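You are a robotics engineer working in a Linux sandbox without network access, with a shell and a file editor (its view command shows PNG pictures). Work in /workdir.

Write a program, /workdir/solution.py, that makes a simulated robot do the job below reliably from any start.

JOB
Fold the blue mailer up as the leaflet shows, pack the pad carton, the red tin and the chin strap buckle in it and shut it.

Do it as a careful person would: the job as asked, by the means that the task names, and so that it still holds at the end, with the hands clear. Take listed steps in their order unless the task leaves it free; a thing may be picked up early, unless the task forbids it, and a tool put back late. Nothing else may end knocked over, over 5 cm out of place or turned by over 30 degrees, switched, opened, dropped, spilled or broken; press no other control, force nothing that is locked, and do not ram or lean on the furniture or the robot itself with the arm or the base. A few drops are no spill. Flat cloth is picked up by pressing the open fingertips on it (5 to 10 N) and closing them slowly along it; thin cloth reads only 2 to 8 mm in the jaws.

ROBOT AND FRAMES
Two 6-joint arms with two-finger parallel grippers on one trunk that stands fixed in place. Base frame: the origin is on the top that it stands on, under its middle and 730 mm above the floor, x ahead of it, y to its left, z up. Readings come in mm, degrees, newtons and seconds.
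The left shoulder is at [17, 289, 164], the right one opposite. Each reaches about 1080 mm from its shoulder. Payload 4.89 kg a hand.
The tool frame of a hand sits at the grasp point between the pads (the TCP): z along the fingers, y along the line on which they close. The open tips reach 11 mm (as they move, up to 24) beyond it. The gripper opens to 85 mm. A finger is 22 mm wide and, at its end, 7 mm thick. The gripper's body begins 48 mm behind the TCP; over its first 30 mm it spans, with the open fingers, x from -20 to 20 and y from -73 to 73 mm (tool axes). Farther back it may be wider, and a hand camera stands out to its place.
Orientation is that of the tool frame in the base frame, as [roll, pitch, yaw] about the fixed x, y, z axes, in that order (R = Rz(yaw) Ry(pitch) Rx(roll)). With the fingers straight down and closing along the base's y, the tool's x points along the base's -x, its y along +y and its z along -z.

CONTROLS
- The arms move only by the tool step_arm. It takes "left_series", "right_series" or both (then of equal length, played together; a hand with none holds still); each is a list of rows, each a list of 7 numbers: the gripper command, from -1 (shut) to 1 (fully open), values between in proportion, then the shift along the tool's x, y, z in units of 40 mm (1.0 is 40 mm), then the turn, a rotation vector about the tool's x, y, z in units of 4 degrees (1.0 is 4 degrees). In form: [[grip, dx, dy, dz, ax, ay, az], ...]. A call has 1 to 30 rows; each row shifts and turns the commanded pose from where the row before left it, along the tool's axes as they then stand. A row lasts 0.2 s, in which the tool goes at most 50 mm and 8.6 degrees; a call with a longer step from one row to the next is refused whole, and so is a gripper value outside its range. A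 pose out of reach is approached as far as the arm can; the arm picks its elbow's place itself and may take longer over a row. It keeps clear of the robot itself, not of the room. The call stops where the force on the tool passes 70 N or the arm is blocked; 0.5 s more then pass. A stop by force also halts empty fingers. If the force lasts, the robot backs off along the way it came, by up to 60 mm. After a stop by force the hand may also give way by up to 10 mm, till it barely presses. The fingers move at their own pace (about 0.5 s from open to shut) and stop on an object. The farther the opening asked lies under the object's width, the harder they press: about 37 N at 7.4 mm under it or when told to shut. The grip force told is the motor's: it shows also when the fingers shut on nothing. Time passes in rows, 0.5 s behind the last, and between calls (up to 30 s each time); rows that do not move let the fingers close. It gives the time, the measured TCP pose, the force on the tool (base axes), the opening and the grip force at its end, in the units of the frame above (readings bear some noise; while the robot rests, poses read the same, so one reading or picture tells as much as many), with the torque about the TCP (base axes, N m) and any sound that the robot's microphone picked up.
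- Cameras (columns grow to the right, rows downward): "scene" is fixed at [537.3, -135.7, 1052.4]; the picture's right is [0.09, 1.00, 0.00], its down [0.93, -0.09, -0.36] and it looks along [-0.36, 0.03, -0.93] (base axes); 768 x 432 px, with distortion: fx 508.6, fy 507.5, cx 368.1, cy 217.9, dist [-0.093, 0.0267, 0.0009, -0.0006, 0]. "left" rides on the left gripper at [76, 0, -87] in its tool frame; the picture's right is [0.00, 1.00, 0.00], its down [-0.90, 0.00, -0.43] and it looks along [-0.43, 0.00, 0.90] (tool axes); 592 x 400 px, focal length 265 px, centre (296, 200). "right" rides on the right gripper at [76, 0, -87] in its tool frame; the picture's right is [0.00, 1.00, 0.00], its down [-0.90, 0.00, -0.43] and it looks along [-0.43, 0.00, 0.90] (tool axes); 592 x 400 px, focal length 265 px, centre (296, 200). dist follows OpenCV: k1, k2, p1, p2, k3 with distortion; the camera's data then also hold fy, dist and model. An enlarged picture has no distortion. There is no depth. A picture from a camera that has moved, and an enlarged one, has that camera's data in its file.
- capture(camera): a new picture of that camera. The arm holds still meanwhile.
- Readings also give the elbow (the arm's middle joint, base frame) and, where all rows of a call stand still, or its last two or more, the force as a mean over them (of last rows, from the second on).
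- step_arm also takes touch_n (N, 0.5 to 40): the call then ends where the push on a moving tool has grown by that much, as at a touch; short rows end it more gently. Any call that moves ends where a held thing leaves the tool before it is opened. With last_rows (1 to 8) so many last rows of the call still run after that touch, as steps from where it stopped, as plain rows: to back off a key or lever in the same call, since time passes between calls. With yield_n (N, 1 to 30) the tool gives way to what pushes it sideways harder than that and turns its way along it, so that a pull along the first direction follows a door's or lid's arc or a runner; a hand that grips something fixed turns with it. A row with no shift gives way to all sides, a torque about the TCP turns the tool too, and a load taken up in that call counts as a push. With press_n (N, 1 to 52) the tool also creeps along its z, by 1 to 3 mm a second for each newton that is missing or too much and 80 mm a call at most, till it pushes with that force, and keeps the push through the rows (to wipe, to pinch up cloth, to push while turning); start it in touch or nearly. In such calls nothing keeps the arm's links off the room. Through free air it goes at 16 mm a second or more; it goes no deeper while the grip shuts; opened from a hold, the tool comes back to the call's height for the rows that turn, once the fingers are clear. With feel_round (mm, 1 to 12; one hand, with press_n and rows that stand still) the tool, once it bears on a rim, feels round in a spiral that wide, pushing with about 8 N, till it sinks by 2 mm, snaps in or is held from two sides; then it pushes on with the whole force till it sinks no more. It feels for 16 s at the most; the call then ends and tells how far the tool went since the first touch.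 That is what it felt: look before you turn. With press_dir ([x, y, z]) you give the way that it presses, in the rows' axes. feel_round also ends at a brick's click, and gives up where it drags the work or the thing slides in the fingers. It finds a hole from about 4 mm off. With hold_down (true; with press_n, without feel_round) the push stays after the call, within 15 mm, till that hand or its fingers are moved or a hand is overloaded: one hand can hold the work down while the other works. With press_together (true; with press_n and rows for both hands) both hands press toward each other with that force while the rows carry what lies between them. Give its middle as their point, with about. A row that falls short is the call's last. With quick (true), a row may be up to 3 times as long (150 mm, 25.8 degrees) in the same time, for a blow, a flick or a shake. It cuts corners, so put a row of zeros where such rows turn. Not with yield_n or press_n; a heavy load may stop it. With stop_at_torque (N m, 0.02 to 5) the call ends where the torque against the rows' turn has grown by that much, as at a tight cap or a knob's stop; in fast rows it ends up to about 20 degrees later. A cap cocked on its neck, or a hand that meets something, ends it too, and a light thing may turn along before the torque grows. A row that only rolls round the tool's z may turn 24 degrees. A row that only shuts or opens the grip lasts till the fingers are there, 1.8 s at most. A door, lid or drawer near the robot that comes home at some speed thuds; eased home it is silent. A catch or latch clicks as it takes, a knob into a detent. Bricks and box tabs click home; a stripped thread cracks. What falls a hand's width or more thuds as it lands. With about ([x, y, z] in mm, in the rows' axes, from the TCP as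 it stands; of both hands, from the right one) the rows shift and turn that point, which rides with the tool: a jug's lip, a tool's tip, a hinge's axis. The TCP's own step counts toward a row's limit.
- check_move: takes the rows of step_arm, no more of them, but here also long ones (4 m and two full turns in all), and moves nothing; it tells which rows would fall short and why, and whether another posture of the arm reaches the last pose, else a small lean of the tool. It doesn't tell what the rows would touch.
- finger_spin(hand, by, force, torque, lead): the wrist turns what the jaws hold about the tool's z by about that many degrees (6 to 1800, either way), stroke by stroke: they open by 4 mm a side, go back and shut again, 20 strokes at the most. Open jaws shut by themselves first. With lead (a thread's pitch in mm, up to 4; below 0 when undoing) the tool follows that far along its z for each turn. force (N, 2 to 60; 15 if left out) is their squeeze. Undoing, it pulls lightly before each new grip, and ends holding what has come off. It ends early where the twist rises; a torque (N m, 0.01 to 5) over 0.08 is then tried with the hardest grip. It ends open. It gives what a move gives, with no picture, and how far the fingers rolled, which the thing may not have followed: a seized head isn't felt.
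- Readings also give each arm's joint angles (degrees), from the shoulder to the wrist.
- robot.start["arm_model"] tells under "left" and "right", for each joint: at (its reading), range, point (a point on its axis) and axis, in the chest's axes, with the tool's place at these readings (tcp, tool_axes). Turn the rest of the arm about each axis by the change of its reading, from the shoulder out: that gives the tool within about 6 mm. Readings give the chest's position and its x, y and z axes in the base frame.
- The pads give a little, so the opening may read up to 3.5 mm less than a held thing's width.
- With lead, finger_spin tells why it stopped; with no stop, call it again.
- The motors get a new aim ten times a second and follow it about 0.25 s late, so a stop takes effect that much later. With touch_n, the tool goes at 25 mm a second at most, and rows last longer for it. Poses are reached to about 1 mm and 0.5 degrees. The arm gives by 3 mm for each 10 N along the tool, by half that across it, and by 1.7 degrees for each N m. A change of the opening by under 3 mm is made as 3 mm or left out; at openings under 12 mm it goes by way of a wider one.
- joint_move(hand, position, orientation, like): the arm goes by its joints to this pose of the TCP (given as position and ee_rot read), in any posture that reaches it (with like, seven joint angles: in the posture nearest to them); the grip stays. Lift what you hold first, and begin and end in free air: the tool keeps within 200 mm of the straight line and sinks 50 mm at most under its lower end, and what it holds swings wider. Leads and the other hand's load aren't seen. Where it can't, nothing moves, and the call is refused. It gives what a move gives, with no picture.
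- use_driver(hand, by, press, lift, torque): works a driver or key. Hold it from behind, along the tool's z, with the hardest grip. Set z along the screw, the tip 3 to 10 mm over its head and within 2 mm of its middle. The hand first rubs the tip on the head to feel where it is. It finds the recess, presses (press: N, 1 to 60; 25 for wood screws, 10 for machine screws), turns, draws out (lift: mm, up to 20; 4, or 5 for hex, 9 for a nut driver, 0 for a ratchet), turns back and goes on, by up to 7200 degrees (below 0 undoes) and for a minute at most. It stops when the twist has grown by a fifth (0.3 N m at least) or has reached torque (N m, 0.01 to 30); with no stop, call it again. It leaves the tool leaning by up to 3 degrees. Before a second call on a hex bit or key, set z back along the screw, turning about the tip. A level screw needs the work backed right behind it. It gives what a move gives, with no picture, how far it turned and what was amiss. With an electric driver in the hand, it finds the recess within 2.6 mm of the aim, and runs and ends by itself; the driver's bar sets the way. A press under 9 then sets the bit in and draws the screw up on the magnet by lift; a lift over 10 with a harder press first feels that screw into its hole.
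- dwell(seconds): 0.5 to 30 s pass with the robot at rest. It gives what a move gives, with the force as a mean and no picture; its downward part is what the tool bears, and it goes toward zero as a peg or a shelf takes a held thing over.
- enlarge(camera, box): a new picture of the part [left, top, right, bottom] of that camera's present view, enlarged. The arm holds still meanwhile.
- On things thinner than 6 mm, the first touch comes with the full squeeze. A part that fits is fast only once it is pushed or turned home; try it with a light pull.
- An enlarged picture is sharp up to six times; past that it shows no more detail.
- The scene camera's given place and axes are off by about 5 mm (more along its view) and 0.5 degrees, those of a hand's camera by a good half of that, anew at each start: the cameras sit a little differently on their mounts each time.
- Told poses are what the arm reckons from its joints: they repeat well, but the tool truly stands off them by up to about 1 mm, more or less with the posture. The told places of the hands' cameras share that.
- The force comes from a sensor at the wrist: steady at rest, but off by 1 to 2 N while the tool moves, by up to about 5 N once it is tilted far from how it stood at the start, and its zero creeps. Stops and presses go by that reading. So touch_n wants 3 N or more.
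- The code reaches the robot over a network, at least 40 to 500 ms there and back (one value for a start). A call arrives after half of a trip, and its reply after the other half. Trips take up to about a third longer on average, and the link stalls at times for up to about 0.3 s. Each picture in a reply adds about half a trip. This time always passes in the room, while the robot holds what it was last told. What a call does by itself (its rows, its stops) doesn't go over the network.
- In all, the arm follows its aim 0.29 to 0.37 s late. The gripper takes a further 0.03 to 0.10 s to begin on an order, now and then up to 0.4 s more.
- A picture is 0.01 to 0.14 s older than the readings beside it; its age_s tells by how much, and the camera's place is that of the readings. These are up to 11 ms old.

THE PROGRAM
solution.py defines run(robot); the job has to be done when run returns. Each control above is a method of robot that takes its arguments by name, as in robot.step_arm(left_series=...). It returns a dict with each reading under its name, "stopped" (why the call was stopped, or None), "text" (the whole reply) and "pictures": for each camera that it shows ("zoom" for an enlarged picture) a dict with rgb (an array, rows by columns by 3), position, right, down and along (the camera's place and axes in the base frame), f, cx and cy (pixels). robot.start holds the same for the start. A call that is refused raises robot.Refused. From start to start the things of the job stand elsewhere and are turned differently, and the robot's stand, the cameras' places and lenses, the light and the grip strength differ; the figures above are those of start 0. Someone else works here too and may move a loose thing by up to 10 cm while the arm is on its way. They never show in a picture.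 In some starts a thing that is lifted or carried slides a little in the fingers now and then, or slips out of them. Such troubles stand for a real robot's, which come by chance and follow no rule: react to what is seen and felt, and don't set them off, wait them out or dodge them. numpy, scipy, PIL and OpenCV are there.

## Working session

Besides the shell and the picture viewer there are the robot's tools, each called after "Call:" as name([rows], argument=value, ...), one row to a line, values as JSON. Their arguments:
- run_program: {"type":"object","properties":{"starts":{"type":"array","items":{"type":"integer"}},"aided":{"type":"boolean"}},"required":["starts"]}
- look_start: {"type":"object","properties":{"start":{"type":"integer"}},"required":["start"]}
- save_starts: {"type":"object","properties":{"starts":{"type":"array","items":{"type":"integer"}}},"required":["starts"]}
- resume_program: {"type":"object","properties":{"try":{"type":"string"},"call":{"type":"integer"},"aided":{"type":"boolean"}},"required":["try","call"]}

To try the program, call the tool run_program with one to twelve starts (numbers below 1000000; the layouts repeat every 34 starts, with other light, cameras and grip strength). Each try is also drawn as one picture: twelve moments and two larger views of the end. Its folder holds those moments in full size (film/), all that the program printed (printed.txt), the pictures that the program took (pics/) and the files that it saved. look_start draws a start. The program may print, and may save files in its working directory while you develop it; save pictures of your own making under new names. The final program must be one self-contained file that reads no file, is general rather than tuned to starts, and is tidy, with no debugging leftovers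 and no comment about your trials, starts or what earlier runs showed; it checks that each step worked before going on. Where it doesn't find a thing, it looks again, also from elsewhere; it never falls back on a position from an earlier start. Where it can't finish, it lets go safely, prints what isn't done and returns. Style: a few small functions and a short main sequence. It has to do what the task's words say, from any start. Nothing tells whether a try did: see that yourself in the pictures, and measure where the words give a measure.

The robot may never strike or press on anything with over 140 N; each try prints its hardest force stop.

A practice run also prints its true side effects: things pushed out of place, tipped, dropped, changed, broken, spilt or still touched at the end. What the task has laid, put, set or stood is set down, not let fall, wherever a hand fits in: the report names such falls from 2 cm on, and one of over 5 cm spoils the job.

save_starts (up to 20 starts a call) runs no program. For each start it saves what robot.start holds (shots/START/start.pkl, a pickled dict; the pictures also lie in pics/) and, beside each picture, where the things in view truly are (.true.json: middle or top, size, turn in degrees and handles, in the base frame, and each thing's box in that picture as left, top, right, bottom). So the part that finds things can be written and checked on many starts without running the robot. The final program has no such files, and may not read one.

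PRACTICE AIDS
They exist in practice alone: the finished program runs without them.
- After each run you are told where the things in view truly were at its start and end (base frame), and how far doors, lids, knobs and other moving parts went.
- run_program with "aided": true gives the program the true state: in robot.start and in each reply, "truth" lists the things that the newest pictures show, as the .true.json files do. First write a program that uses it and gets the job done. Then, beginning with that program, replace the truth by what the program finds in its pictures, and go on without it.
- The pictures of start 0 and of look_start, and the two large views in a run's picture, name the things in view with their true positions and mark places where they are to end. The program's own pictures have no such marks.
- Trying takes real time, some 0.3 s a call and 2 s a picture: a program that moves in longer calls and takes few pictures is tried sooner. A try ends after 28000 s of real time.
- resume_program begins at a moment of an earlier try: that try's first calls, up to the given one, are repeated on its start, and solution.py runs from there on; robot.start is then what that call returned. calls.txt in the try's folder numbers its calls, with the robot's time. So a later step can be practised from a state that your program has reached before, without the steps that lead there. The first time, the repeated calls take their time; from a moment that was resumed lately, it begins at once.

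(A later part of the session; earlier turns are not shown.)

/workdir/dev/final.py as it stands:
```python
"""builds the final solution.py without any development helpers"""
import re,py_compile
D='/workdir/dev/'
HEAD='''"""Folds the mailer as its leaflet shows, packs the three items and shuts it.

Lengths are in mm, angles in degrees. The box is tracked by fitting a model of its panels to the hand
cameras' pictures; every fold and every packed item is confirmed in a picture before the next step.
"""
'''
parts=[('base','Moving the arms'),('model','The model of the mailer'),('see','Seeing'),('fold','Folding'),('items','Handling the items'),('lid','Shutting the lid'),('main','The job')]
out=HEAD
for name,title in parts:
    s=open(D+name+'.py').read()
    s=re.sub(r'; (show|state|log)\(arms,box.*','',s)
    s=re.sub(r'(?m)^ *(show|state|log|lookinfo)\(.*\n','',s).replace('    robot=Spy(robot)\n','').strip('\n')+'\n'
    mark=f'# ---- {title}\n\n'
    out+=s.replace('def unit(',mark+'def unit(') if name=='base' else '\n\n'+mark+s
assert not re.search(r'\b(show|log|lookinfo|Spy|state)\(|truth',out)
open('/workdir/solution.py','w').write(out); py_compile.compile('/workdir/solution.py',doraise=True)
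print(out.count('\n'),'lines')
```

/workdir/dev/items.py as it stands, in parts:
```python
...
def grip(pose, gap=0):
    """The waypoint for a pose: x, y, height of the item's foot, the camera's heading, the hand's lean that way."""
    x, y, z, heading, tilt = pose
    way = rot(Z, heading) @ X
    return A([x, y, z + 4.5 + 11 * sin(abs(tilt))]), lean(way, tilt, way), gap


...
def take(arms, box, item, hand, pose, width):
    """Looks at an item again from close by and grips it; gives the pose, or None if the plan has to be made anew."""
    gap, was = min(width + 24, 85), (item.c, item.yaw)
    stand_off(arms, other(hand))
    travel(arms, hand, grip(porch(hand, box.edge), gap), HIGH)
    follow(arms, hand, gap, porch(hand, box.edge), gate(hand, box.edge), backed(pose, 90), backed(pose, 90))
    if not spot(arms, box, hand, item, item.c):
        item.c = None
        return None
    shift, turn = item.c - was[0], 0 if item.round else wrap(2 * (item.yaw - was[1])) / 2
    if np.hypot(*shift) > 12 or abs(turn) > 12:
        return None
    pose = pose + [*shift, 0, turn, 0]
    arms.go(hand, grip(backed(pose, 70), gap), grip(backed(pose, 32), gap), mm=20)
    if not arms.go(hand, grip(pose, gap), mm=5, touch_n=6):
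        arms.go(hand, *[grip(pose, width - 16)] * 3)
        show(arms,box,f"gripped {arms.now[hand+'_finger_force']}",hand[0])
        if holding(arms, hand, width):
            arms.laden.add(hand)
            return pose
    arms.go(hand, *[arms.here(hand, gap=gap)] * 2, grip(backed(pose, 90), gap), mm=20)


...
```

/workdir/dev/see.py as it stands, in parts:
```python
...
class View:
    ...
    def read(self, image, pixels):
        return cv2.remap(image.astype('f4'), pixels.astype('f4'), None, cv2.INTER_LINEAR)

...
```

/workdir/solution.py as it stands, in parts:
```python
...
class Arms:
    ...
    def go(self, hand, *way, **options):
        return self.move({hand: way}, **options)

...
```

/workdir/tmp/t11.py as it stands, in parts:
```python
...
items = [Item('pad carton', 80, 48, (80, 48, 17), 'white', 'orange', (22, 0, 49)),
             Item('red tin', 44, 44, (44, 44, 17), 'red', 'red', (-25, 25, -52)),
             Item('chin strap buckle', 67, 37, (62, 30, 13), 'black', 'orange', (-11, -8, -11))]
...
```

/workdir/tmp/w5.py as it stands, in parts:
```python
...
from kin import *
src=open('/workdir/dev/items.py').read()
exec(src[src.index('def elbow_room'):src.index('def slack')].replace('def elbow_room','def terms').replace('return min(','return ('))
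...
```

```bash
cd /workdir && python3 - <<'EOF'
p='dev/items.py'; s=open(p).read()
a="        arms.go(hand, *[grip(pose, width - 16)] * 3)\n"
b="        arms.go(hand, *[grip(pose, min(width + 13, 85))] * 3, *[grip(pose, width - 16)] * 3)\n"
assert s.count(a)==1; open(p,'w').write(s.replace(a,b))
EOF
python3 dev/final.py && cp solution.py tmp/final_v2.py && cat dev/model.py dev/see.py
```

```text
1364 lines


def blank():
    """The flat mailer's panels as name: (parent, outline); an outline's last side is its crease."""
    both = lambda half: half + [(-u, v) for u, v in half[::-1]]
    panels = {'base': (None, both([(93.3, -56.5), (93.3, 56.5)])),
              'front': ('base', both([(-90, -56.5), (-90, -119)])),
              'back': ('base', both([(90, 56.5), (90, 118.7)])),
              'lid': ('back', both([(82.4, 118.7), (82.4, 229.5)])),
              'tuck': ('lid', both([(78, 229.5), (78, 264), (75, 275), (67, 283), (56, 286)]))}
    ear = [(90, 60), (143, 60), (143, 99.5), (118, 114.5), (90, 116)]
    wing = [(82.4 + p, 118.7 + s) for p, s in ((0, 3), (15, 8), (30, 19), (42, 33), (54, 50), (54, 84.5), (0, 103.5))]
    for side in (-1, 1):
        half = {'front ear': ('front', [(u, -v) for u, v in ear[::-1]]), 'back ear': ('back', ear), 'wing': ('lid', wing),
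                'outer': ('base', [(93.3, -58), (156.3, -58), (156.3, 58), (93.3, 58)]),
                'ridge': (('outer', side), [(156.3, -54), (163.2, -54), (163.2, 54), (156.3, 54)]),
                'inner': (('ridge', side), [(163.2, -54), (225, -51), (225, 51), (163.2, 54)])}
        panels.update({(name, side): (parent, [(side * u, v) for u, v in outline[::side]]) for name, (parent, outline) in half.items()})
    return {name: (parent, A([(u, v, 1.5) for u, v in outline])) for name, (parent, outline) in panels.items()}


def slab(outline):
    """A panel as a solid: its planes' normals and offsets, and which of them are blue rather than cut."""
    ends = np.roll(outline, -1, 0)
    normals = A([unit(np.cross(side, Z)) for side in ends - outline])
    beside = ((outline + ends) / 2 + normals)[:, :2]
    joined = [any(cv2.pointPolygonTest(o[:, :2].astype('f4'), tuple(p), False) > 0 for _, o in PANELS.values()) for p in beside]
    return np.vstack([normals, Z, -Z]), A([*np.sum(normals * outline, 1), 3, 0]), A(joined + [True, True])


def rims():
    """Points along the sides of both faces of all panels, with the side's direction and the panel's number."""
    found = []
    for number, (_, outline) in enumerate(PANELS.values()):
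        for a, b in zip(outline, np.roll(outline, -1, 0)):
            n = int(np.linalg.norm(b - a) / 7)
            found += [[*a + (b - a) * (i + .5) / n + face * Z, *unit(b - a), number] for i in range(n) for face in (-1.5, 1.5)]
    found = A(found)
    return found[:, :3], found[:, 3:6], found[:, 6].astype(int)


PANELS = blank()
SLABS = [slab(outline) for _, outline in PANELS.values()]
RIM, ALONG, OWNER = rims()
EARS, ROLL = ('front ear', 'back ear'), ('outer', 'ridge', 'inner')


def parts(names, side, angle):
    return {(name, side): angle for name in names}


def pair(name, angle):
    return {(name, side): angle for side in (-1, 1)}


def frames(centre, yaw, angles):
    """The panels' turns and shifts from the flat blank's frame to the base frame."""
    out = {None: (rot(Z, yaw), A([centre[0], centre[1], 0.]))}
    for name, (parent, outline) in PANELS.items():
        R, t = out[parent]
        turn = rot(outline[-1] - outline[0], -angles.get(name, 0))
        out[name] = R @ turn, t + R @ (outline[0] - turn @ outline[0])
    return [A([out[name][i] for name in PANELS]) for i in (0, 1)]


def outlines(centre, yaw, angles):
    return [outline @ R.T + t for (_, outline), R, t in zip(PANELS.values(), *frames(centre, yaw, angles))]


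def rim_points(box, shift=0, angles=None):
    Rs, ts = frames(box.c, box.yaw, angles or box.angles)
    return np.einsum('nij,nj->ni', Rs[OWNER], RIM + shift) + ts[OWNER]


def ramp(value, zero, one):
    return np.clip((value - zero) / (one - zero), 0, 1)


class View:
    """A hand camera's picture. The mount's error, a shift (mm) and a turn (degrees), is shared by a hand's pictures."""

    def __init__(self, picture, gap, mount):
        self.rgb = cv2.GaussianBlur(picture['rgb'].astype('f4'), (0, 0), .6)
        self.position, self.f, self.middle = A(picture['position']), picture['f'], A([picture['cx'], picture['cy']]) - .5
        self.axes, self.mount = A([picture[way] for way in ('right', 'down', 'along')]).T, mount
        row, column = np.indices(self.rgb.shape[:2])
        aside = np.abs(column - self.middle[0])
        self.clear = ((row < 218 + .42 * np.maximum(aside - 110, 0)) | (aside < gap - 18) & (row < 300)).astype('f4')
        red, green, blue = np.moveaxis(self.rgb + 4, 2, 0)
        self.cool, warm, light = (blue - red) / (blue + red), (red - green) / (red + green), red + green + blue
        wood = ((self.cool < -.04) & (self.cool > -.33) & (light > 120)).astype('f4') + 1e-3
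        local = lambda image: cv2.blur(image * wood, (151, 151)) / cv2.blur(wood, (151, 151))
        tint, light, yellow = self.cool - local(self.cool), light / local(light), (green - blue) / (green + blue)
        bluest = np.percentile(np.append(self.cool[self.cool > .2], [.4] * 500), 80)
        self.blue = ramp(self.cool - max(bluest - .24, .06), -.04, .04)
        self.red = ramp(warm, .05, .1) * ramp(warm - 1.5 * yellow, .04, .12)
        self.orange = ramp(tint, -.08, -.16) * ramp(warm - local(warm), .04, .1) * (1 - self.red)
        self.white = np.maximum(self.orange, ramp(tint, .025, .06) * ramp(light, .45, .65) * ramp(self.cool, .21, .13))
        self.black = np.maximum(self.orange, ramp(tint, .02, .07) * ramp(light, .95, .72) * ramp(self.cool, .21, .13))

    def eye(self):
        return self.position + self.axes @ self.mount[:3]

    def turn(self):
        return self.axes @ Rotation.from_rotvec(self.mount[3:], degrees=True).as_matrix()

    def pixels(self, points):
        d = (points - self.eye()) @ self.turn()
        return self.middle + self.f * d[..., :2] / np.maximum(d[..., 2:], 1)

    def rays(self, pixels):
        return np.insert((pixels - self.middle) / self.f, 2, 1, axis=-1) @ self.turn().T

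    def read(self, image, pixels):
        return cv2.remap(image.astype('f4'), pixels.astype('f4'), None, cv2.INTER_LINEAR)

    def plan(self, image, grid):
        """An image of this view laid on a grid of points, and where it is seen at all."""
        pixels = self.pixels(grid)
        return self.read(image, pixels), self.read(self.clear, pixels) > .99

    def shadow(self, points, z):
        """The places at height z that these points hide."""
        eye = self.eye()
        return eye + (points - eye) * (eye[2] - z) / np.maximum(eye[2] - points[:, 2:], 60)


def grid(x0, x1, y0, y1, z, step):
    x, y = np.meshgrid(np.arange(x0, x1, step), np.arange(y0, y1, step))
    return np.dstack([x, y, x * 0 + z])


def match(shade, points, shapes, yaws, ring, weight=1):
    """Score, place and yaw at which the shapes cover the shade best, with none of it in a ring round them."""
    step, found = points[0, 1, 0] - points[0, 0, 0], []
    for yaw in yaws:
        polygons = [polygon[:, :2] / step for polygon in shapes(yaw)]
        size = int(max(np.abs(polygon).max() for polygon in polygons) + ring / step + 2)
        inside = np.zeros((2 * size + 1,) * 2, np.uint8)
        for polygon in polygons:
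            cv2.fillConvexPoly(inside, cv2.convexHull(np.round((polygon + size) * 16).astype(np.int32)), 1, shift=4)
        around = (cv2.distanceTransform(1 - inside, cv2.DIST_L2, 3) <= ring / step) & (inside == 0)
        kernel = cv2.GaussianBlur((inside / inside.sum() - around / around.sum()).astype('f4'), (0, 0), 1.5)
        _, score, _, (i, j) = cv2.minMaxLoc(cv2.filter2D(shade.astype('f4'), -1, kernel) * weight)
        found.append((score, yaw, points[j, i, :2]))
    score, yaw, place = max(found, key=lambda entry: entry[0])
    return score, place, yaw


def mosaic(views, shade, points):
    """The mean of the views' shades on the grid; a neutral value where none sees it."""
    plans = [view.plan(shade(view), points) for view in views]
    return (sum(plan * seen for plan, seen in plans) + .003) / (sum(seen for _, seen in plans) + .01)


def render(view, pixels, box):
    """The number of the panel that should show at each pixel, and whether it is blue there."""
    rays = view.rays(pixels)
    depth, panel, blue = (np.full(rays.shape[:-1], nothing) for nothing in (np.inf, -1, False))
    for number, ((normals, offsets, printed), R, t) in enumerate(zip(SLABS, *frames(box.c, box.yaw, box.angles))):
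        slope = rays @ R @ normals.T + 1e-12
        reach = (offsets - normals @ ((view.eye() - t) @ R)) / slope
        enter = np.where(slope < 0, reach, 0)
        hit = enter.max(-1) < np.minimum(np.where(slope > 0, reach, np.inf).min(-1), depth)
        depth[hit], panel[hit], blue[hit] = enter[hit].max(-1), number, printed[enter[hit].argmax(-1)]
    return panel, blue


def visible_rim(view, box):
    """The rim points at which the blue should end in a view: their numbers, their pixels and the ways out there."""
    pixels, ahead = view.pixels(rim_points(box)), view.pixels(rim_points(box, ALONG))
    out = (ahead - pixels)[:, ::-1] * [1, -1] / (np.linalg.norm(ahead - pixels, axis=1, keepdims=True) + 1e-9)
    panel, blue = render(view, pixels[:, None] + out[:, None] * [[-3], [-.3], [.3], [3]], box)
    flip = ~blue[:, 1]
    out[flip], blue[flip] = -out[flip], blue[flip, ::-1]
    good = blue[:, 0] & blue[:, 1] & ~blue[:, 2] & (panel[:, 1:3] == OWNER[:, None]).any(1)
    good &= (view.read(view.clear, pixels[:, None] + out[:, None] * [[-4], [4]]) > .99).all(1)
    return np.flatnonzero(good), pixels[good], out[good]


def rim_offsets(view, pixels, out, reach):
    """How far out from each pixel the nearest end of the blue lies; nan where there is none within reach."""
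    if not len(pixels):
        return np.zeros(0)
    offsets = np.arange(-reach - 2, reach + 2.1, .5)
    line = pixels[:, None] + out[:, None] * offsets[:, None]
    blue = view.read(view.blue, line) > .5
    drop = np.maximum(-np.gradient(view.read(view.rgb[..., 2] - view.rgb[..., 0], line), axis=1), 0) ** 2
    ends = blue[:, :-4] & blue[:, 2:-2] & blue[:, 3:-1] & ~blue[:, 4:]
    nearest = np.where(ends, np.abs(offsets[4:]), 99).argmin(1)
    drop *= np.abs(offsets - offsets[4:][nearest, None]) < 2.1
    return np.where(ends.any(1), drop @ offsets / (drop.sum(1) + 1e-6), np.nan)


def fit(box, views, mounts=(), reaches=(12, 8, 5, 3, 2)):
    """Fits the box's place, its loose creases (those not at 0 or 90) and the mounts given to the edges seen.
    Tells for each rim point that should show whether it does."""
    names = [name for name in box.angles if box.angles[name] % 90]
    x = start = np.hstack([box.c[:2], box.yaw, [box.angles[name] for name in names], *mounts])
    sure = np.hstack([[.03] * 3, [.15] * len(names), [.3, .3, .3, 2, 2, 2] * len(mounts)])
    def misses(x):
        box.place(x[:2], x[2])
        box.angles.update(zip(names, x[3:]))
        for mount, values in zip(mounts, x[3 + len(names):].reshape(-1, 6)):
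            mount[:] = values
        points = rim_points(box)
        return np.hstack([np.sum((view.pixels(points[numbers]) - pixels) * out, 1) - offset
                          for view, (numbers, pixels, out), offset in zip(views, marks, offsets)])
    def costs(x):
        miss = np.nan_to_num(misses(x)) * 3 / reach
        return np.hstack([np.sign(miss) * np.sqrt(np.log1p(miss ** 2)), (x - start) * sure])
    for reach in reaches:
        marks = [visible_rim(view, box) for view in views]
        offsets = [rim_offsets(view, pixels, out, reach) for view, (_, pixels, out) in zip(views, marks)]
        x = least_squares(costs, x, max_nfev=12).x
        agrees = np.abs(misses(x)) < 1.5
    return agrees


def picture(arms, hand):
    return View(arms.robot.capture(camera=hand)['pictures'][hand], arms.opening(hand), arms.mount[hand])


def survey(arms, again=0):
    """Pictures of the whole table from both hands, each from several sides; from other places each time again."""
    arms.move({hand: [above(arms.here(hand), 380), (A([430, SIGN[hand] * 250 - 40, 380]), DOWN, 85)] for hand in HANDS})
    views = []
    for hand, sign in SIGN.items():
        for x, y, z, heading, tilt in ((290, 190, 300, -90, 15), (310, 60, 180, 180, 0), (260, 60, 250, 90, 0), (400, 220, 330, 15, 20)):
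            pose = grip((x + 12 * again, sign * (y - 15 * again) - 40, max(z, 280) if again else z, sign * heading, tilt), 85)
            arms.go(hand, pose, pose)
            views.append(picture(arms, hand))
    return views


def cover_blue(box, view):
    """Moves the box to where its silhouette roughly covers the blue in a view."""
    gain = cv2.resize((view.blue - .5) * view.clear, None, fx=.25, fy=.25, interpolation=cv2.INTER_AREA)
    def loss(x):
        covered = np.zeros(gain.shape, np.uint8)
        for outline in outlines(x[:2], x[2], box.angles):
            cv2.fillConvexPoly(covered, np.int32(view.pixels(outline) * 4), 1, shift=4)
        return -gain[covered > 0].sum()
    x = A([*box.c[:2], box.yaw])
    for size in (1, .4):
        x = minimize(loss, x, method='Nelder-Mead', options={'initial_simplex': x + size * np.eye(4, 3) * [50, 50, 20], 'xatol': .5, 'fatol': 9}).x
    box.place(x[:2], x[2])


def refit(box, view):
    """Fits the box to one view, from afar if need be; gives how far it has moved, or None if it does not show."""
    centre, yaw, angles = box.c, box.yaw, box.angles
    for afar in (False, True):
        if afar:
            cover_blue(box, view)
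        box.angles = dict(angles)
        box.agrees = fit(box, [view])
        box.seen, box.angles = box.angles, angles
        if box.agrees.sum() > max(.4 * len(box.agrees), 25):
            return np.linalg.norm(box.c - centre) + 2 * abs(box.yaw - yaw)
        box.place(centre, yaw)


def view_box(arms, box, hand, v, z, tilt=0):
    """A picture of the box from above. The other hand stands off unless it is holding the box."""
    if other(hand) not in arms.pressed:
        stand_off(arms, other(hand))
    rise(arms, hand)
    pose = roomiest(hand, box, [box.at([box.side(hand) * 60, v - back, z], lean(Y, tilt, rot(Z, turn) @ -Y), 85)
                                for back in (0, 35, 70, 110) for turn in (0, -20, 20)], 5)
    arms.go(hand, pose, pose)
    return picture(arms, hand)


def look(arms, box, hand):
    """Fits the box anew and gives the picture. Fails if the box is being held in a wrong place."""
    for v, up in ((25, 0), (25, 0), (0, 60), (45, 40), (25, 0)):
        view = view_box(arms, box, hand, v, HIGH + up)
        moved = refit(box, view)
        lookinfo(arms,box,hand,moved)
        if moved is not None and moved < 20:
            return view
        if moved is not None and other(hand) in arms.pressed:
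            break
    raise Failed('the mailer is not where it should be')


def support(box, view, name):
    """The share of the edges carried by a crease that show where they should."""
    numbers, pixels, out = visible_rim(view, box)
    turned = rim_points(box, angles={**box.angles, name: box.angles[name] + 30})
    carried = np.linalg.norm(turned - rim_points(box), axis=1)[numbers] > 10
    return np.isfinite(rim_offsets(view, pixels[carried], out[carried], 3)).mean() if carried.sum() > 5 else 1


def left_behind(box, view, name):
    """The share of blue in the part of a view that a crease's panels would cover only if it were flat."""
    pixels, flat = grid(0, view.blue.shape[1], 0, view.blue.shape[0], 0, 5)[..., :2], copy.copy(box)
    flat.angles = {**box.angles, name: 0}
    only = (render(view, pixels, flat)[0] >= 0) & (render(view, pixels, box)[0] < 0) & (view.read(view.clear, pixels) > .99)
    return view.read(view.blue, pixels)[only].sum() / (only.sum() + 5)


def stands(box, view, name):
    """Whether the last fit found a crease at its angle, and the view bears that out."""
    seen = copy.copy(box)
    seen.angles = box.seen
    return abs(box.seen[name] - box.angles[name]) < 15 and support(seen, view, name) > .5 and left_behind(seen, view, name) < .3


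def folded(arms, box, hand, angles):
    """Whether a picture shows the creases at these angles; if so, the box takes them over."""
    stand_off(arms, hand)
    stand_off(arms, other(hand))
    centre, yaw, before = box.c, box.yaw, box.angles
    for pose in ((110, 200, 35), (90, 220, 25)) if angles.get('lid') == 90 else ((25, HIGH), (45, HIGH + 30)):
        view = view_box(arms, box, hand, *pose)
        box.angles = {**before, **angles}
        moved = refit(box, view)
        lookinfo(arms,box,hand,moved,angles,view)
        if moved is not None and box.agrees.mean() > .55 and all(stands(box, view, name) for name in angles if angles[name] > 0):
            return True
        box.angles = before
        box.place(centre, yaw)
    look(arms, box, hand)
    return False


def find_blank(box, views):
    points = grid(-250, 560, -550, 500, 3, 5)
    score, place, yaw = match(mosaic(views, lambda view: view.blue, points), points,
                              lambda yaw: outlines((0, 0), yaw, {}), range(0, 360, 3), 20)
    box.place(place, yaw)
    return score


def find_edge(views):
    """The x of the table's far edge."""
    points = grid(280, 500, -400, 400, 0, 2)
    cool = mosaic(views, lambda view: np.minimum(view.cool, .08), points)
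    return points[0, np.median(cool[:, 6:] - cool[:, :-6], 0).argmax() + 3, 0]
```

Call:
run_program(starts=[400,401,402,403,404,405,406,407,408,409,410,411])

```text
start 400: the program ran to its end; ended at 1055 s after 425 calls; force stops 0; side effects: spares pads broken; picture: runs/070_start400/film.png
truly, at the start (base frame, mm): blue mailer middle [228.0, 17.0, 2.0], turned 119.0 degrees; pad carton middle [113.0, -259.0, 9.0], turned -159.0 degrees; blue mailer inside top [225.0, 15.0, 3.0], turned 119.0 degrees; red tin middle [191.0, 293.0, 9.0], turned 167.0 degrees; sanding block middle [710.0, 728.0, 185.0], turned -6.0 degrees; blue mailer left front ear middle [359.0, -42.0, 2.0], turned to -0.0 degrees (shut 90.0, open 0.0); left finishing bench drawer middle [671.0, 796.0, 48.0], slid to 0.0 (shut 0.0, open 415.0); blue mailer left inner wall middle [321.0, -153.0, 2.0], turned to 0.0 degrees (shut 90.0, open 0.0); blue mailer left wall top middle [305.0, -123.0, 2.0], turned to 0.0 degrees (shut 90.0, open 0.0); blue mailer left outer wall middle [288.0, -93.0, 2.0], turned to -0.0 degrees (shut 90.0, open 0.0); blue mailer front wall middle [305.0, 59.0, 2.0], turned to 0.0 degrees (shut 90.0, open 0.0)
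truly, at the end (base frame, mm): blue mailer middle [263.0, -51.0, 2.0], turned -76.0 degrees; pad carton middle [271.0, -102.0, 12.0], turned 15.0 degrees; blue mailer inside top [267.0, -50.0, 3.0], turned -76.0 degrees; red tin middle [272.0, 7.0, 12.0], turned 35.0 degrees; chin strap buckle middle [252.0, -42.0, 11.0], turned -166.0 degrees; blue mailer right wall top middle [284.0, -139.0, 65.0], turned to 88.5 degrees (shut 90.0, open 0.0); blue mailer right outer wall middle [285.0, -142.0, 33.0], turned to 89.6 degrees (shut 90.0, open 0.0); blue mailer right lid wing middle [283.0, -131.0, 39.0], turned to 90.3 degrees (shut 90.0, open 0.0); blue mailer right inner wall middle [283.0, -135.0, 34.0], turned to 90.8 degrees (shut 90.0, open 0.0); blue mailer right front ear middle [253.0, -146.0, 32.0], turned to 89.5 degrees (shut 90.0, open 0.0); blue mailer lid middle [263.0, -51.0, 62.0], turned to 91.5 degrees (shut 90.0, open 0.0); blue mailer back wall middle [317.0, -38.0, 33.0], turned to 90.9 degrees (shut 90.0, open 0.0); blue mailer left wall top middle [241.0, 36.0, 65.0], turned to 88.5 degrees (shut 90.0, open 0.0); blue mailer tuck flap middle [210.0, -64.0, 32.0], turned to 88.1 degrees (shut 90.0, open 0.0); blue mailer front wall middle [207.0, -65.0, 33.0], turned to 89.3 degrees (shut 90.0, open 0.0); blue mailer left outer wall middle [241.0, 40.0, 33.0], turned to 89.6 degrees (shut 90.0, open 0.0)
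truly, parts that move: blue mailer left front ear turns from 90 (shut) to 0 (open) degrees: -0 at the start, -22.5 to 144.2 on the way, 89.5 at the end; left finishing bench drawer slides from 0 (shut) to 415 (open) mm: 0 at the start, 0 to 0 on the way, 0 at the end; blue mailer left inner wall turns from 90 (shut) to 0 (open) degrees: 0 at the start, 0 to 110.4 on the way, 90.8 at the end; blue mailer left wall top turns from 90 (shut) to 0 (open) degrees: 0 at the start, -0.8 to 99.5 on the way, 88.5 at the end; blue mailer left outer wall turns from 90 (shut) to 0 (open) degrees: -0 at the start, -0 to 90.4 on the way, 89.6 at the end; blue mailer front wall turns from 90 (shut) to 0 (open) degrees: 0 at the start, 0 to 144.6 on the way, 89.3 at the end; blue mailer right front ear turns from 90 (shut) to 0 (open) degrees: -0 at the start, -22.5 to 144.7 on the way, 89.5 at the end; blue mailer right outer wall turns from 90 (shut) to 0 (open) degrees: -0 at the start, -0 to 90.4 on the way, 89.6 at the end
The mailer is folded, packed and shut.

start 401: the program ran to its end; ended at 1090 s after 422 calls; force stops 0; side effects: none; picture: runs/070_start401/film.png
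truly, at the start (base frame, mm): blue mailer middle [246.0, -157.0, 2.0], turned 55.0 degrees; pad carton middle [273.0, -511.0, 9.0], turned -122.0 degrees; blue mailer inside top [242.0, -155.0, 3.0], turned 55.0 degrees; red tin middle [198.0, 167.0, 9.0], turned 121.0 degrees; chin strap buckle middle [104.0, 205.0, 8.0], turned -42.0 degrees; blue mailer right inner wall middle [358.0, 2.0, 2.0], turned to 0.0 degrees (shut 90.0, open 0.0); blue mailer right front ear middle [383.0, -113.0, 2.0], turned to -0.0 degrees (shut 90.0, open 0.0); blue mailer right wall top middle [338.0, -26.0, 2.0], turned to 0.0 degrees (shut 90.0, open 0.0); blue mailer right outer wall middle [318.0, -55.0, 2.0], turned to -0.0 degrees (shut 90.0, open 0.0); blue mailer front wall middle [317.0, -208.0, 2.0], turned to 0.0 degrees (shut 90.0, open 0.0); vice screw bar middle [430.0, 378.0, 216.0], turned to -0.0 degrees (shut 0.0, open 200.0); blue mailer back wall middle [174.0, -106.0, 2.0], turned to -0.0 degrees (shut 90.0, open 0.0); blue mailer right lid wing middle [163.0, 30.0, 2.0], turned to 0.0 degrees (shut 90.0, open 0.0); blue mailer left front ear middle [250.0, -301.0, 2.0], turned to -0.0 degrees (shut 90.0, open 0.0); blue mailer lid middle [103.0, -57.0, 2.0], turned to -0.0 degrees (shut 90.0, open 0.0)
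truly, at the end (base frame, mm): blue mailer middle [308.0, -50.0, 2.0], turned -76.0 degrees; pad carton middle [320.0, -103.0, 12.0], turned 17.0 degrees; blue mailer inside top [312.0, -50.0, 3.0], turned -76.0 degrees; red tin middle [317.0, 8.0, 12.0], turned -36.0 degrees; chin strap buckle middle [298.0, -41.0, 11.0], turned -165.0 degrees; vice screw bar middle [430.0, 378.0, 216.0], turned to -0.0 degrees (shut 0.0, open 200.0); vice jaw middle [430.0, 452.0, 240.0], slid to -0.0 (shut 0.0, open 80.0); blue mailer right wall top middle [330.0, -138.0, 65.0], turned to 87.2 degrees (shut 90.0, open 0.0); blue mailer right outer wall middle [331.0, -141.0, 33.0], turned to 89.6 degrees (shut 90.0, open 0.0); blue mailer right lid wing middle [329.0, -130.0, 39.0], turned to 90.0 degrees (shut 90.0, open 0.0); blue mailer right inner wall middle [329.0, -134.0, 34.0], turned to 92.2 degrees (shut 90.0, open 0.0); blue mailer right front ear middle [299.0, -146.0, 32.0], turned to 89.5 degrees (shut 90.0, open 0.0); blue mailer lid middle [309.0, -50.0, 62.0], turned to 91.5 degrees (shut 90.0, open 0.0); blue mailer back wall middle [363.0, -37.0, 33.0], turned to 90.9 degrees (shut 90.0, open 0.0); blue mailer left wall top middle [286.0, 37.0, 65.0], turned to 88.3 degrees (shut 90.0, open 0.0); blue mailer tuck flap middle [256.0, -63.0, 32.0], turned to 88.1 degrees (shut 90.0, open 0.0)
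truly, parts that move: blue mailer right inner wall turns from 90 (shut) to 0 (open) degrees: 0 at the start, 0 to 110 on the way, 92.2 at the end; blue mailer right front ear turns from 90 (shut) to 0 (open) degrees: -0 at the start, -27.9 to 144.9 on the way, 89.5 at the end; blue mailer right wall top turns from 90 (shut) to 0 (open) degrees: 0 at the start, 0 to 98.9 on the way, 87.2 at the end; blue mailer right outer wall turns from 90 (shut) to 0 (open) degrees: -0 at the start, -0 to 90.4 on the way, 89.6 at the end; blue mailer front wall turns from 90 (shut) to 0 (open) degrees: 0 at the start, 0 to 146.9 on the way, 89.4 at the end; vice screw bar turns from 0 (shut) to 200 (open) degrees: -0 at the start, -0 to -0 on the way, -0 at the end; blue mailer back wall turns from 90 (shut) to 0 (open) degrees: -0 at the start, -0.2 to 152.5 on the way, 90.9 at the end; blue mailer right lid wing turns from 90 (shut) to 0 (open) degrees: 0 at the start, -0.5 to 155.7 on the way, 90 at the end
The mailer is folded, packed and shut.

start 402: the program ran to its end; ended at 1010 s after 421 calls; force stops 0; side effects: none; picture: runs/070_start402/film.png
truly, at the start (base frame, mm): blue mailer middle [302.0, 55.0, 2.0], turned 84.0 degrees; pad carton middle [176.0, -262.0, 9.0], turned 109.0 degrees; blue mailer inside top [298.0, 56.0, 3.0], turned 84.0 degrees; red tin middle [313.0, 329.0, 9.0], turned 176.0 degrees; vice jaw middle [430.0, 602.0, 240.0], slid to -0.0 (shut 0.0, open 80.0); vice screw bar middle [430.0, 528.0, 216.0], turned to -0.0 degrees (shut 0.0, open 200.0); sanding block middle [760.0, 728.0, 185.0], turned -6.0 degrees; blue mailer left front ear middle [375.0, -69.0, 2.0], turned to -0.0 degrees (shut 90.0, open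 0.0); blue mailer front wall middle [389.0, 46.0, 2.0], turned to -0.0 degrees (shut 90.0, open 0.0); blue mailer right front ear middle [401.0, 160.0, 2.0], turned to -0.0 degrees (shut 90.0, open 0.0); masking tape middle [665.0, 888.0, 183.0], turned -90.0 degrees; blue mailer left outer wall middle [288.0, -69.0, 2.0], turned to -0.0 degrees (shut 90.0, open 0.0); blue mailer left wall top middle [284.0, -104.0, 2.0], turned to 0.0 degrees (shut 90.0, open 0.0); blue mailer left inner wall middle [280.0, -138.0, 2.0], turned to 0.0 degrees (shut 90.0, open 0.0); left finishing bench drawer middle [721.0, 796.0, 48.0], slid to 0.0 (shut 0.0, open 415.0); blue mailer right outer wall middle [316.0, 180.0, 2.0], turned to -0.0 degrees (shut 90.0, open 0.0)
truly, at the end (base frame, mm): blue mailer middle [308.0, -49.0, 2.0], turned -76.0 degrees; pad carton middle [320.0, -100.0, 12.0], turned -165.0 degrees; blue mailer inside top [312.0, -48.0, 3.0], turned -76.0 degrees; red tin middle [319.0, 8.0, 12.0], turned 109.0 degrees; chin strap buckle middle [299.0, -41.0, 11.0], turned 14.0 degrees; vice screw bar middle [430.0, 528.0, 216.0], turned to -0.0 degrees (shut 0.0, open 200.0); blue mailer right wall top middle [330.0, -137.0, 65.0], turned to 85.1 degrees (shut 90.0, open 0.0); vice jaw middle [430.0, 602.0, 240.0], slid to -0.0 (shut 0.0, open 80.0); blue mailer right outer wall middle [331.0, -140.0, 33.0], turned to 89.6 degrees (shut 90.0, open 0.0); blue mailer right lid wing middle [329.0, -129.0, 39.0], turned to 90.2 degrees (shut 90.0, open 0.0); blue mailer right inner wall middle [329.0, -133.0, 34.0], turned to 94.2 degrees (shut 90.0, open 0.0); blue mailer right front ear middle [299.0, -145.0, 32.0], turned to 89.5 degrees (shut 90.0, open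 0.0); blue mailer lid middle [309.0, -49.0, 62.0], turned to 91.5 degrees (shut 90.0, open 0.0); blue mailer left wall top middle [286.0, 38.0, 65.0], turned to 87.8 degrees (shut 90.0, open 0.0); blue mailer back wall middle [363.0, -36.0, 33.0], turned to 90.9 degrees (shut 90.0, open 0.0); blue mailer tuck flap middle [256.0, -63.0, 32.0], turned to 88.1 degrees (shut 90.0, open 0.0)
truly, parts that move: vice jaw slides from 0 (shut) to 80 (open) mm: -0 at the start, -0 to -0 on the way, -0 at the end; vice screw bar turns from 0 (shut) to 200 (open) degrees: -0 at the start, -0 to -0 on the way, -0 at the end; blue mailer left front ear turns from 90 (shut) to 0 (open) degrees: -0 at the start, -27.9 to 145.9 on the way, 89.5 at the end; blue mailer front wall turns from 90 (shut) to 0 (open) degrees: -0 at the start, -0 to 146.9 on the way, 89.3 at the end; blue mailer right front ear turns from 90 (shut) to 0 (open) degrees: -0 at the start, -27.9 to 144.5 on the way, 89.5 at the end; blue mailer left outer wall turns from 90 (shut) to 0 (open) degrees: -0 at the start, -0 to 90.4 on the way, 89.6 at the end; blue mailer left wall top turns from 90 (shut) to 0 (open) degrees: 0 at the start, -0.8 to 99.5 on the way, 87.8 at the end; blue mailer left inner wall turns from 90 (shut) to 0 (open) degrees: 0 at the start, 0 to 110.3 on the way, 91.5 at the end
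The mailer is folded, packed and shut.

start 403: the program ran to its end; ended at 1014 s after 435 calls; force stops 0; side effects: none; picture: runs/070_start403/film.png
truly, at the start (base frame, mm): blue mailer middle [161.0, 23.0, 2.0], turned 84.0 degrees; pad carton middle [20.0, -285.0, 9.0], turned 103.0 degrees; blue mailer inside top [157.0, 23.0, 3.0], turned 84.0 degrees; red tin middle [179.0, 269.0, 9.0], turned 63.0 degrees; chin strap buckle middle [105.0, 258.0, 8.0], turned 74.0 degrees; vice screw bar middle [380.0, 528.0, 216.0], turned to -0.0 degrees (shut 0.0, open 200.0); vice jaw middle [380.0, 602.0, 240.0], slid to -0.0 (shut 0.0, open 80.0); sanding block middle [710.0, 728.0, 185.0], turned -6.0 degrees; blue mailer front wall middle [248.0, 14.0, 2.0], turned to 0.0 degrees (shut 90.0, open 0.0); left finishing bench drawer middle [671.0, 796.0, 48.0], slid to 0.0 (shut 0.0, open 415.0); blue mailer right front ear middle [259.0, 128.0, 2.0], turned to -0.0 degrees (shut 90.0, open 0.0); blue mailer left front ear middle [236.0, -100.0, 2.0], turned to -0.0 degrees (shut 90.0, open 0.0)
truly, at the end (base frame, mm): blue mailer middle [261.0, -53.0, 2.0], turned -76.0 degrees; pad carton middle [279.0, -99.0, 12.0], turned -159.0 degrees; blue mailer inside top [265.0, -52.0, 3.0], turned -76.0 degrees; red tin middle [271.0, 10.0, 12.0], turned -124.0 degrees; chin strap buckle middle [250.0, -43.0, 11.0], turned 15.0 degrees; vice screw bar middle [380.0, 528.0, 216.0], turned to -0.0 degrees (shut 0.0, open 200.0); blue mailer right wall top middle [283.0, -140.0, 65.0], turned to 87.5 degrees (shut 90.0, open 0.0); vice jaw middle [380.0, 602.0, 240.0], slid to -0.0 (shut 0.0, open 80.0); blue mailer right outer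 wall middle [283.0, -143.0, 33.0], turned to 89.6 degrees (shut 90.0, open 0.0); blue mailer right lid wing middle [282.0, -131.0, 39.0], turned to 91.7 degrees (shut 90.0, open 0.0); blue mailer right inner wall middle [282.0, -136.0, 34.0], turned to 91.8 degrees (shut 90.0, open 0.0); blue mailer right front ear middle [252.0, -148.0, 32.0], turned to 89.5 degrees (shut 90.0, open 0.0); blue mailer lid middle [261.0, -52.0, 62.0], turned to 91.5 degrees (shut 90.0, open 0.0); blue mailer back wall middle [315.0, -39.0, 33.0], turned to 90.9 degrees (shut 90.0, open 0.0); blue mailer left wall top middle [239.0, 35.0, 65.0], turned to 88.2 degrees (shut 90.0, open 0.0); blue mailer tuck flap middle [209.0, -66.0, 32.0], turned to 88.1 degrees (shut 90.0, open 0.0)
truly, parts that move: vice screw bar turns from 0 (shut) to 200 (open) degrees: -0 at the start, -0 to -0 on the way, -0 at the end; vice jaw slides from 0 (shut) to 80 (open) mm: -0 at the start, -0 to -0 on the way, -0 at the end; blue mailer front wall turns from 90 (shut) to 0 (open) degrees: 0 at the start, 0 to 145.6 on the way, 89.3 at the end; left finishing bench drawer slides from 0 (shut) to 415 (open) mm: 0 at the start, 0 to 0 on the way, 0 at the end; blue mailer right front ear turns from 90 (shut) to 0 (open) degrees: -0 at the start, -25.3 to 144.2 on the way, 89.5 at the end; blue mailer left front ear turns from 90 (shut) to 0 (open) degrees: -0 at the start, -25.3 to 145.2 on the way, 89.5 at the end; blue mailer right outer wall turns from 90 (shut) to 0 (open) degrees: -0 at the start, -0 to 90.4 on the way, 89.6 at the end; blue mailer right wall top turns from 90 (shut) to 0 (open) degrees: 0 at the start, -0.1 to 98.6 on the way, 87.5 at the end
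The mailer is folded, packed and shut.

start 404: the program ran to its end; ended at 1024 s after 393 calls; force stops 0; side effects: none; picture: runs/070_start404/film.png
truly, at the start (base frame, mm): blue mailer middle [173.0, 13.0, 2.0], turned 98.0 degrees; pad carton middle [11.0, -234.0, 9.0], turned -52.0 degrees; blue mailer inside top [169.0, 13.0, 3.0], turned 98.0 degrees; red tin middle [277.0, 174.0, 9.0], turned 93.0 degrees; chin strap buckle middle [227.0, 290.0, 8.0], turned -59.0 degrees; vice screw bar middle [380.0, 528.0, 216.0], turned to -0.0 degrees (shut 0.0, open 200.0); sanding block middle [710.0, 728.0, 185.0], turned -6.0 degrees; vice jaw middle [380.0, 602.0, 240.0], slid to -0.0 (shut 0.0, open 80.0); blue mailer left front ear middle [275.0, -89.0, 2.0], turned to -0.0 degrees (shut 90.0, open 0.0); left finishing bench drawer middle [671.0, 796.0, 48.0], slid to 0.0 (shut 0.0, open 415.0); blue mailer front wall middle [260.0, 25.0, 2.0], turned to 0.0 degrees (shut 90.0, open 0.0); blue mailer left wall top middle [195.0, -145.0, 2.0], turned to 0.0 degrees (shut 90.0, open 0.0); blue mailer left outer wall middle [190.0, -111.0, 2.0], turned to -0.0 degrees (shut 90.0, open 0.0); blue mailer left inner wall middle [200.0, -179.0, 2.0], turned to 0.0 degrees (shut 90.0, open 0.0)
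truly, at the end (base frame, mm): blue mailer middle [257.0, -51.0, 2.0], turned -76.0 degrees; pad carton middle [269.0, -102.0, 12.0], turned 18.0 degrees; blue mailer inside top [261.0, -50.0, 3.0], turned -76.0 degrees; red tin middle [265.0, 9.0, 12.0], turned 37.0 degrees; chin strap buckle middle [246.0, -42.0, 11.0], turned -165.0 degrees; vice screw bar middle [380.0, 528.0, 216.0], turned to -0.0 degrees (shut 0.0, open 200.0); vice jaw middle [380.0, 602.0, 240.0], slid to -0.0 (shut 0.0, open 80.0); blue mailer right wall top middle [279.0, -139.0, 65.0], turned to 88.6 degrees (shut 90.0, open 0.0); blue mailer right outer wall middle [280.0, -142.0, 33.0], turned to 89.6 degrees (shut 90.0, open 0.0); blue mailer right lid wing middle [278.0, -130.0, 39.0], turned to 91.1 degrees (shut 90.0, open 0.0); blue mailer right inner wall middle [278.0, -135.0, 34.0], turned to 90.7 degrees (shut 90.0, open 0.0); blue mailer right front ear middle [248.0, -147.0, 32.0], turned to 89.5 degrees (shut 90.0, open 0.0); blue mailer lid middle [257.0, -51.0, 62.0], turned to 91.5 degrees (shut 90.0, open 0.0); blue mailer back wall middle [311.0, -38.0, 33.0], turned to 90.9 degrees (shut 90.0, open 0.0); blue mailer left wall top middle [234.0, 36.0, 65.0], turned to 88.8 degrees (shut 90.0, open 0.0); blue mailer tuck flap middle [205.0, -65.0, 32.0], turned to 88.1 degrees (shut 90.0, open 0.0)
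truly, parts that move: vice screw bar turns from 0 (shut) to 200 (open) degrees: -0 at the start, -0 to -0 on the way, -0 at the end; vice jaw slides from 0 (shut) to 80 (open) mm: -0 at the start, -0 to -0 on the way, -0 at the end; blue mailer left front ear turns from 90 (shut) to 0 (open) degrees: -0 at the start, -23.8 to 145.3 on the way, 89.5 at the end; left finishing bench drawer slides from 0 (shut) to 415 (open) mm: 0 at the start, 0 to 0 on the way, 0 at the end; blue mailer front wall turns from 90 (shut) to 0 (open) degrees: 0 at the start, 0 to 145.1 on the way, 89.4 at the end; blue mailer left wall top turns from 90 (shut) to 0 (open) degrees: 0 at the start, -0.7 to 99.4 on the way, 88.8 at the end; blue mailer left outer wall turns from 90 (shut) to 0 (open) degrees: -0 at the start, -0 to 90.4 on the way, 89.6 at the end; blue mailer left inner wall turns from 90 (shut) to 0 (open) degrees: 0 at the start, 0 to 110.4 on the way, 90.6 at the end
The mailer is folded, packed and shut.

start 405: the program ran to its end; ended at 999 s after 425 calls; force stops 0; side effects: spares pads broken; picture: runs/070_start405/film.png
truly, at the start (base frame, mm): blue mailer middle [280.0, -154.0, 2.0], turned 71.0 degrees; pad carton middle [280.0, -492.0, 9.0], turned -48.0 degrees; blue mailer inside top [276.0, -152.0, 3.0], turned 71.0 degrees; red tin middle [316.0, 119.0, 9.0], turned 178.0 degrees; chin strap buckle middle [149.0, 129.0, 8.0], turned -116.0 degrees; blue mailer right front ear middle [400.0, -74.0, 2.0], turned to -0.0 degrees (shut 90.0, open 0.0); blue mailer right wall top middle [333.0, -3.0, 2.0], turned to 0.0 degrees (shut 90.0, open 0.0); blue mailer right outer wall middle [321.0, -36.0, 2.0], turned to -0.0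 degrees (shut 90.0, open 0.0); blue mailer right inner wall middle [344.0, 30.0, 2.0], turned to 0.0 degrees (shut 90.0, open 0.0); blue mailer front wall middle [362.0, -183.0, 2.0], turned to 0.0 degrees (shut 90.0, open 0.0); blue mailer right back ear middle [236.0, -16.0, 2.0], turned to 0.0 degrees (shut 90.0, open 0.0); blue mailer left front ear middle [323.0, -291.0, 2.0], turned to -0.0 degrees (shut 90.0, open 0.0); blue mailer back wall middle [196.0, -124.0, 2.0], turned to -0.0 degrees (shut 90.0, open 0.0); blue mailer right lid wing middle [150.0, 4.0, 2.0], turned to 0.0 degrees (shut 90.0, open 0.0); blue mailer left inner wall middle [215.0, -337.0, 2.0], turned to 0.0 degrees (shut 90.0, open 0.0); blue mailer lid middle [115.0, -96.0, 2.0], turned to -0.0 degrees (shut 90.0, open 0.0)
truly, at the end (base frame, mm): blue mailer middle [310.0, -51.0, 2.0], turned -76.0 degrees; pad carton middle [323.0, -97.0, 12.0], turned 21.0 degrees; blue mailer inside top [314.0, -50.0, 3.0], turned -76.0 degrees; red tin middle [320.0, 13.0, 12.0], turned 21.0 degrees; chin strap buckle middle [301.0, -39.0, 11.0], turned -164.0 degrees; blue mailer right wall top middle [331.0, -138.0, 65.0], turned to 88.7 degrees (shut 90.0, open 0.0); blue mailer right outer wall middle [332.0, -141.0, 33.0], turned to 89.6 degrees (shut 90.0, open 0.0); blue mailer right lid wing middle [331.0, -130.0, 39.0], turned to 90.8 degrees (shut 90.0, open 0.0); blue mailer right inner wall middle [331.0, -134.0, 34.0], turned to 90.6 degrees (shut 90.0, open 0.0); blue mailer right front ear middle [301.0, -146.0, 32.0], turned to 89.5 degrees (shut 90.0, open 0.0); blue mailer lid middle [310.0, -50.0, 62.0], turned to 91.5 degrees (shut 90.0, open 0.0); blue mailer back wall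 middle [364.0, -37.0, 33.0], turned to 90.9 degrees (shut 90.0, open 0.0); blue mailer left wall top middle [288.0, 37.0, 65.0], turned to 85.6 degrees (shut 90.0, open 0.0); blue mailer tuck flap middle [258.0, -63.0, 32.0], turned to 88.1 degrees (shut 90.0, open 0.0); blue mailer front wall middle [255.0, -64.0, 33.0], turned to 89.3 degrees (shut 90.0, open 0.0); blue mailer left outer wall middle [287.0, 40.0, 33.0], turned to 89.6 degrees (shut 90.0, open 0.0)
truly, parts that move: blue mailer right front ear turns from 90 (shut) to 0 (open) degrees: -0 at the start, -27.9 to 146.7 on the way, 89.5 at the end; blue mailer right wall top turns from 90 (shut) to 0 (open) degrees: 0 at the start, 0 to 98.8 on the way, 88.7 at the end; blue mailer right outer wall turns from 90 (shut) to 0 (open) degrees: -0 at the start, -0 to 90.5 on the way, 89.6 at the end; blue mailer right inner wall turns from 90 (shut) to 0 (open) degrees: 0 at the start, 0 to 111.4 on the way, 90.6 at the end; blue mailer front wall turns from 90 (shut) to 0 (open) degrees: 0 at the start, 0 to 146.8 on the way, 89.3 at the end; blue mailer right back ear turns from 90 (shut) to 0 (open) degrees: 0 at the start, -36.6 to 145.2 on the way, 89.5 at the end; blue mailer left front ear turns from 90 (shut) to 0 (open) degrees: -0 at the start, -27.9 to 145.2 on the way, 89.5 at the end; blue mailer back wall turns from 90 (shut) to 0 (open) degrees: -0 at the start, -0 to 150.2 on the way, 90.9 at the end
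The mailer is folded, packed and shut.

start 406: the program ran to its end; ended at 1040 s after 425 calls; force stops 0; side effects: none; picture: runs/070_start406/film.png
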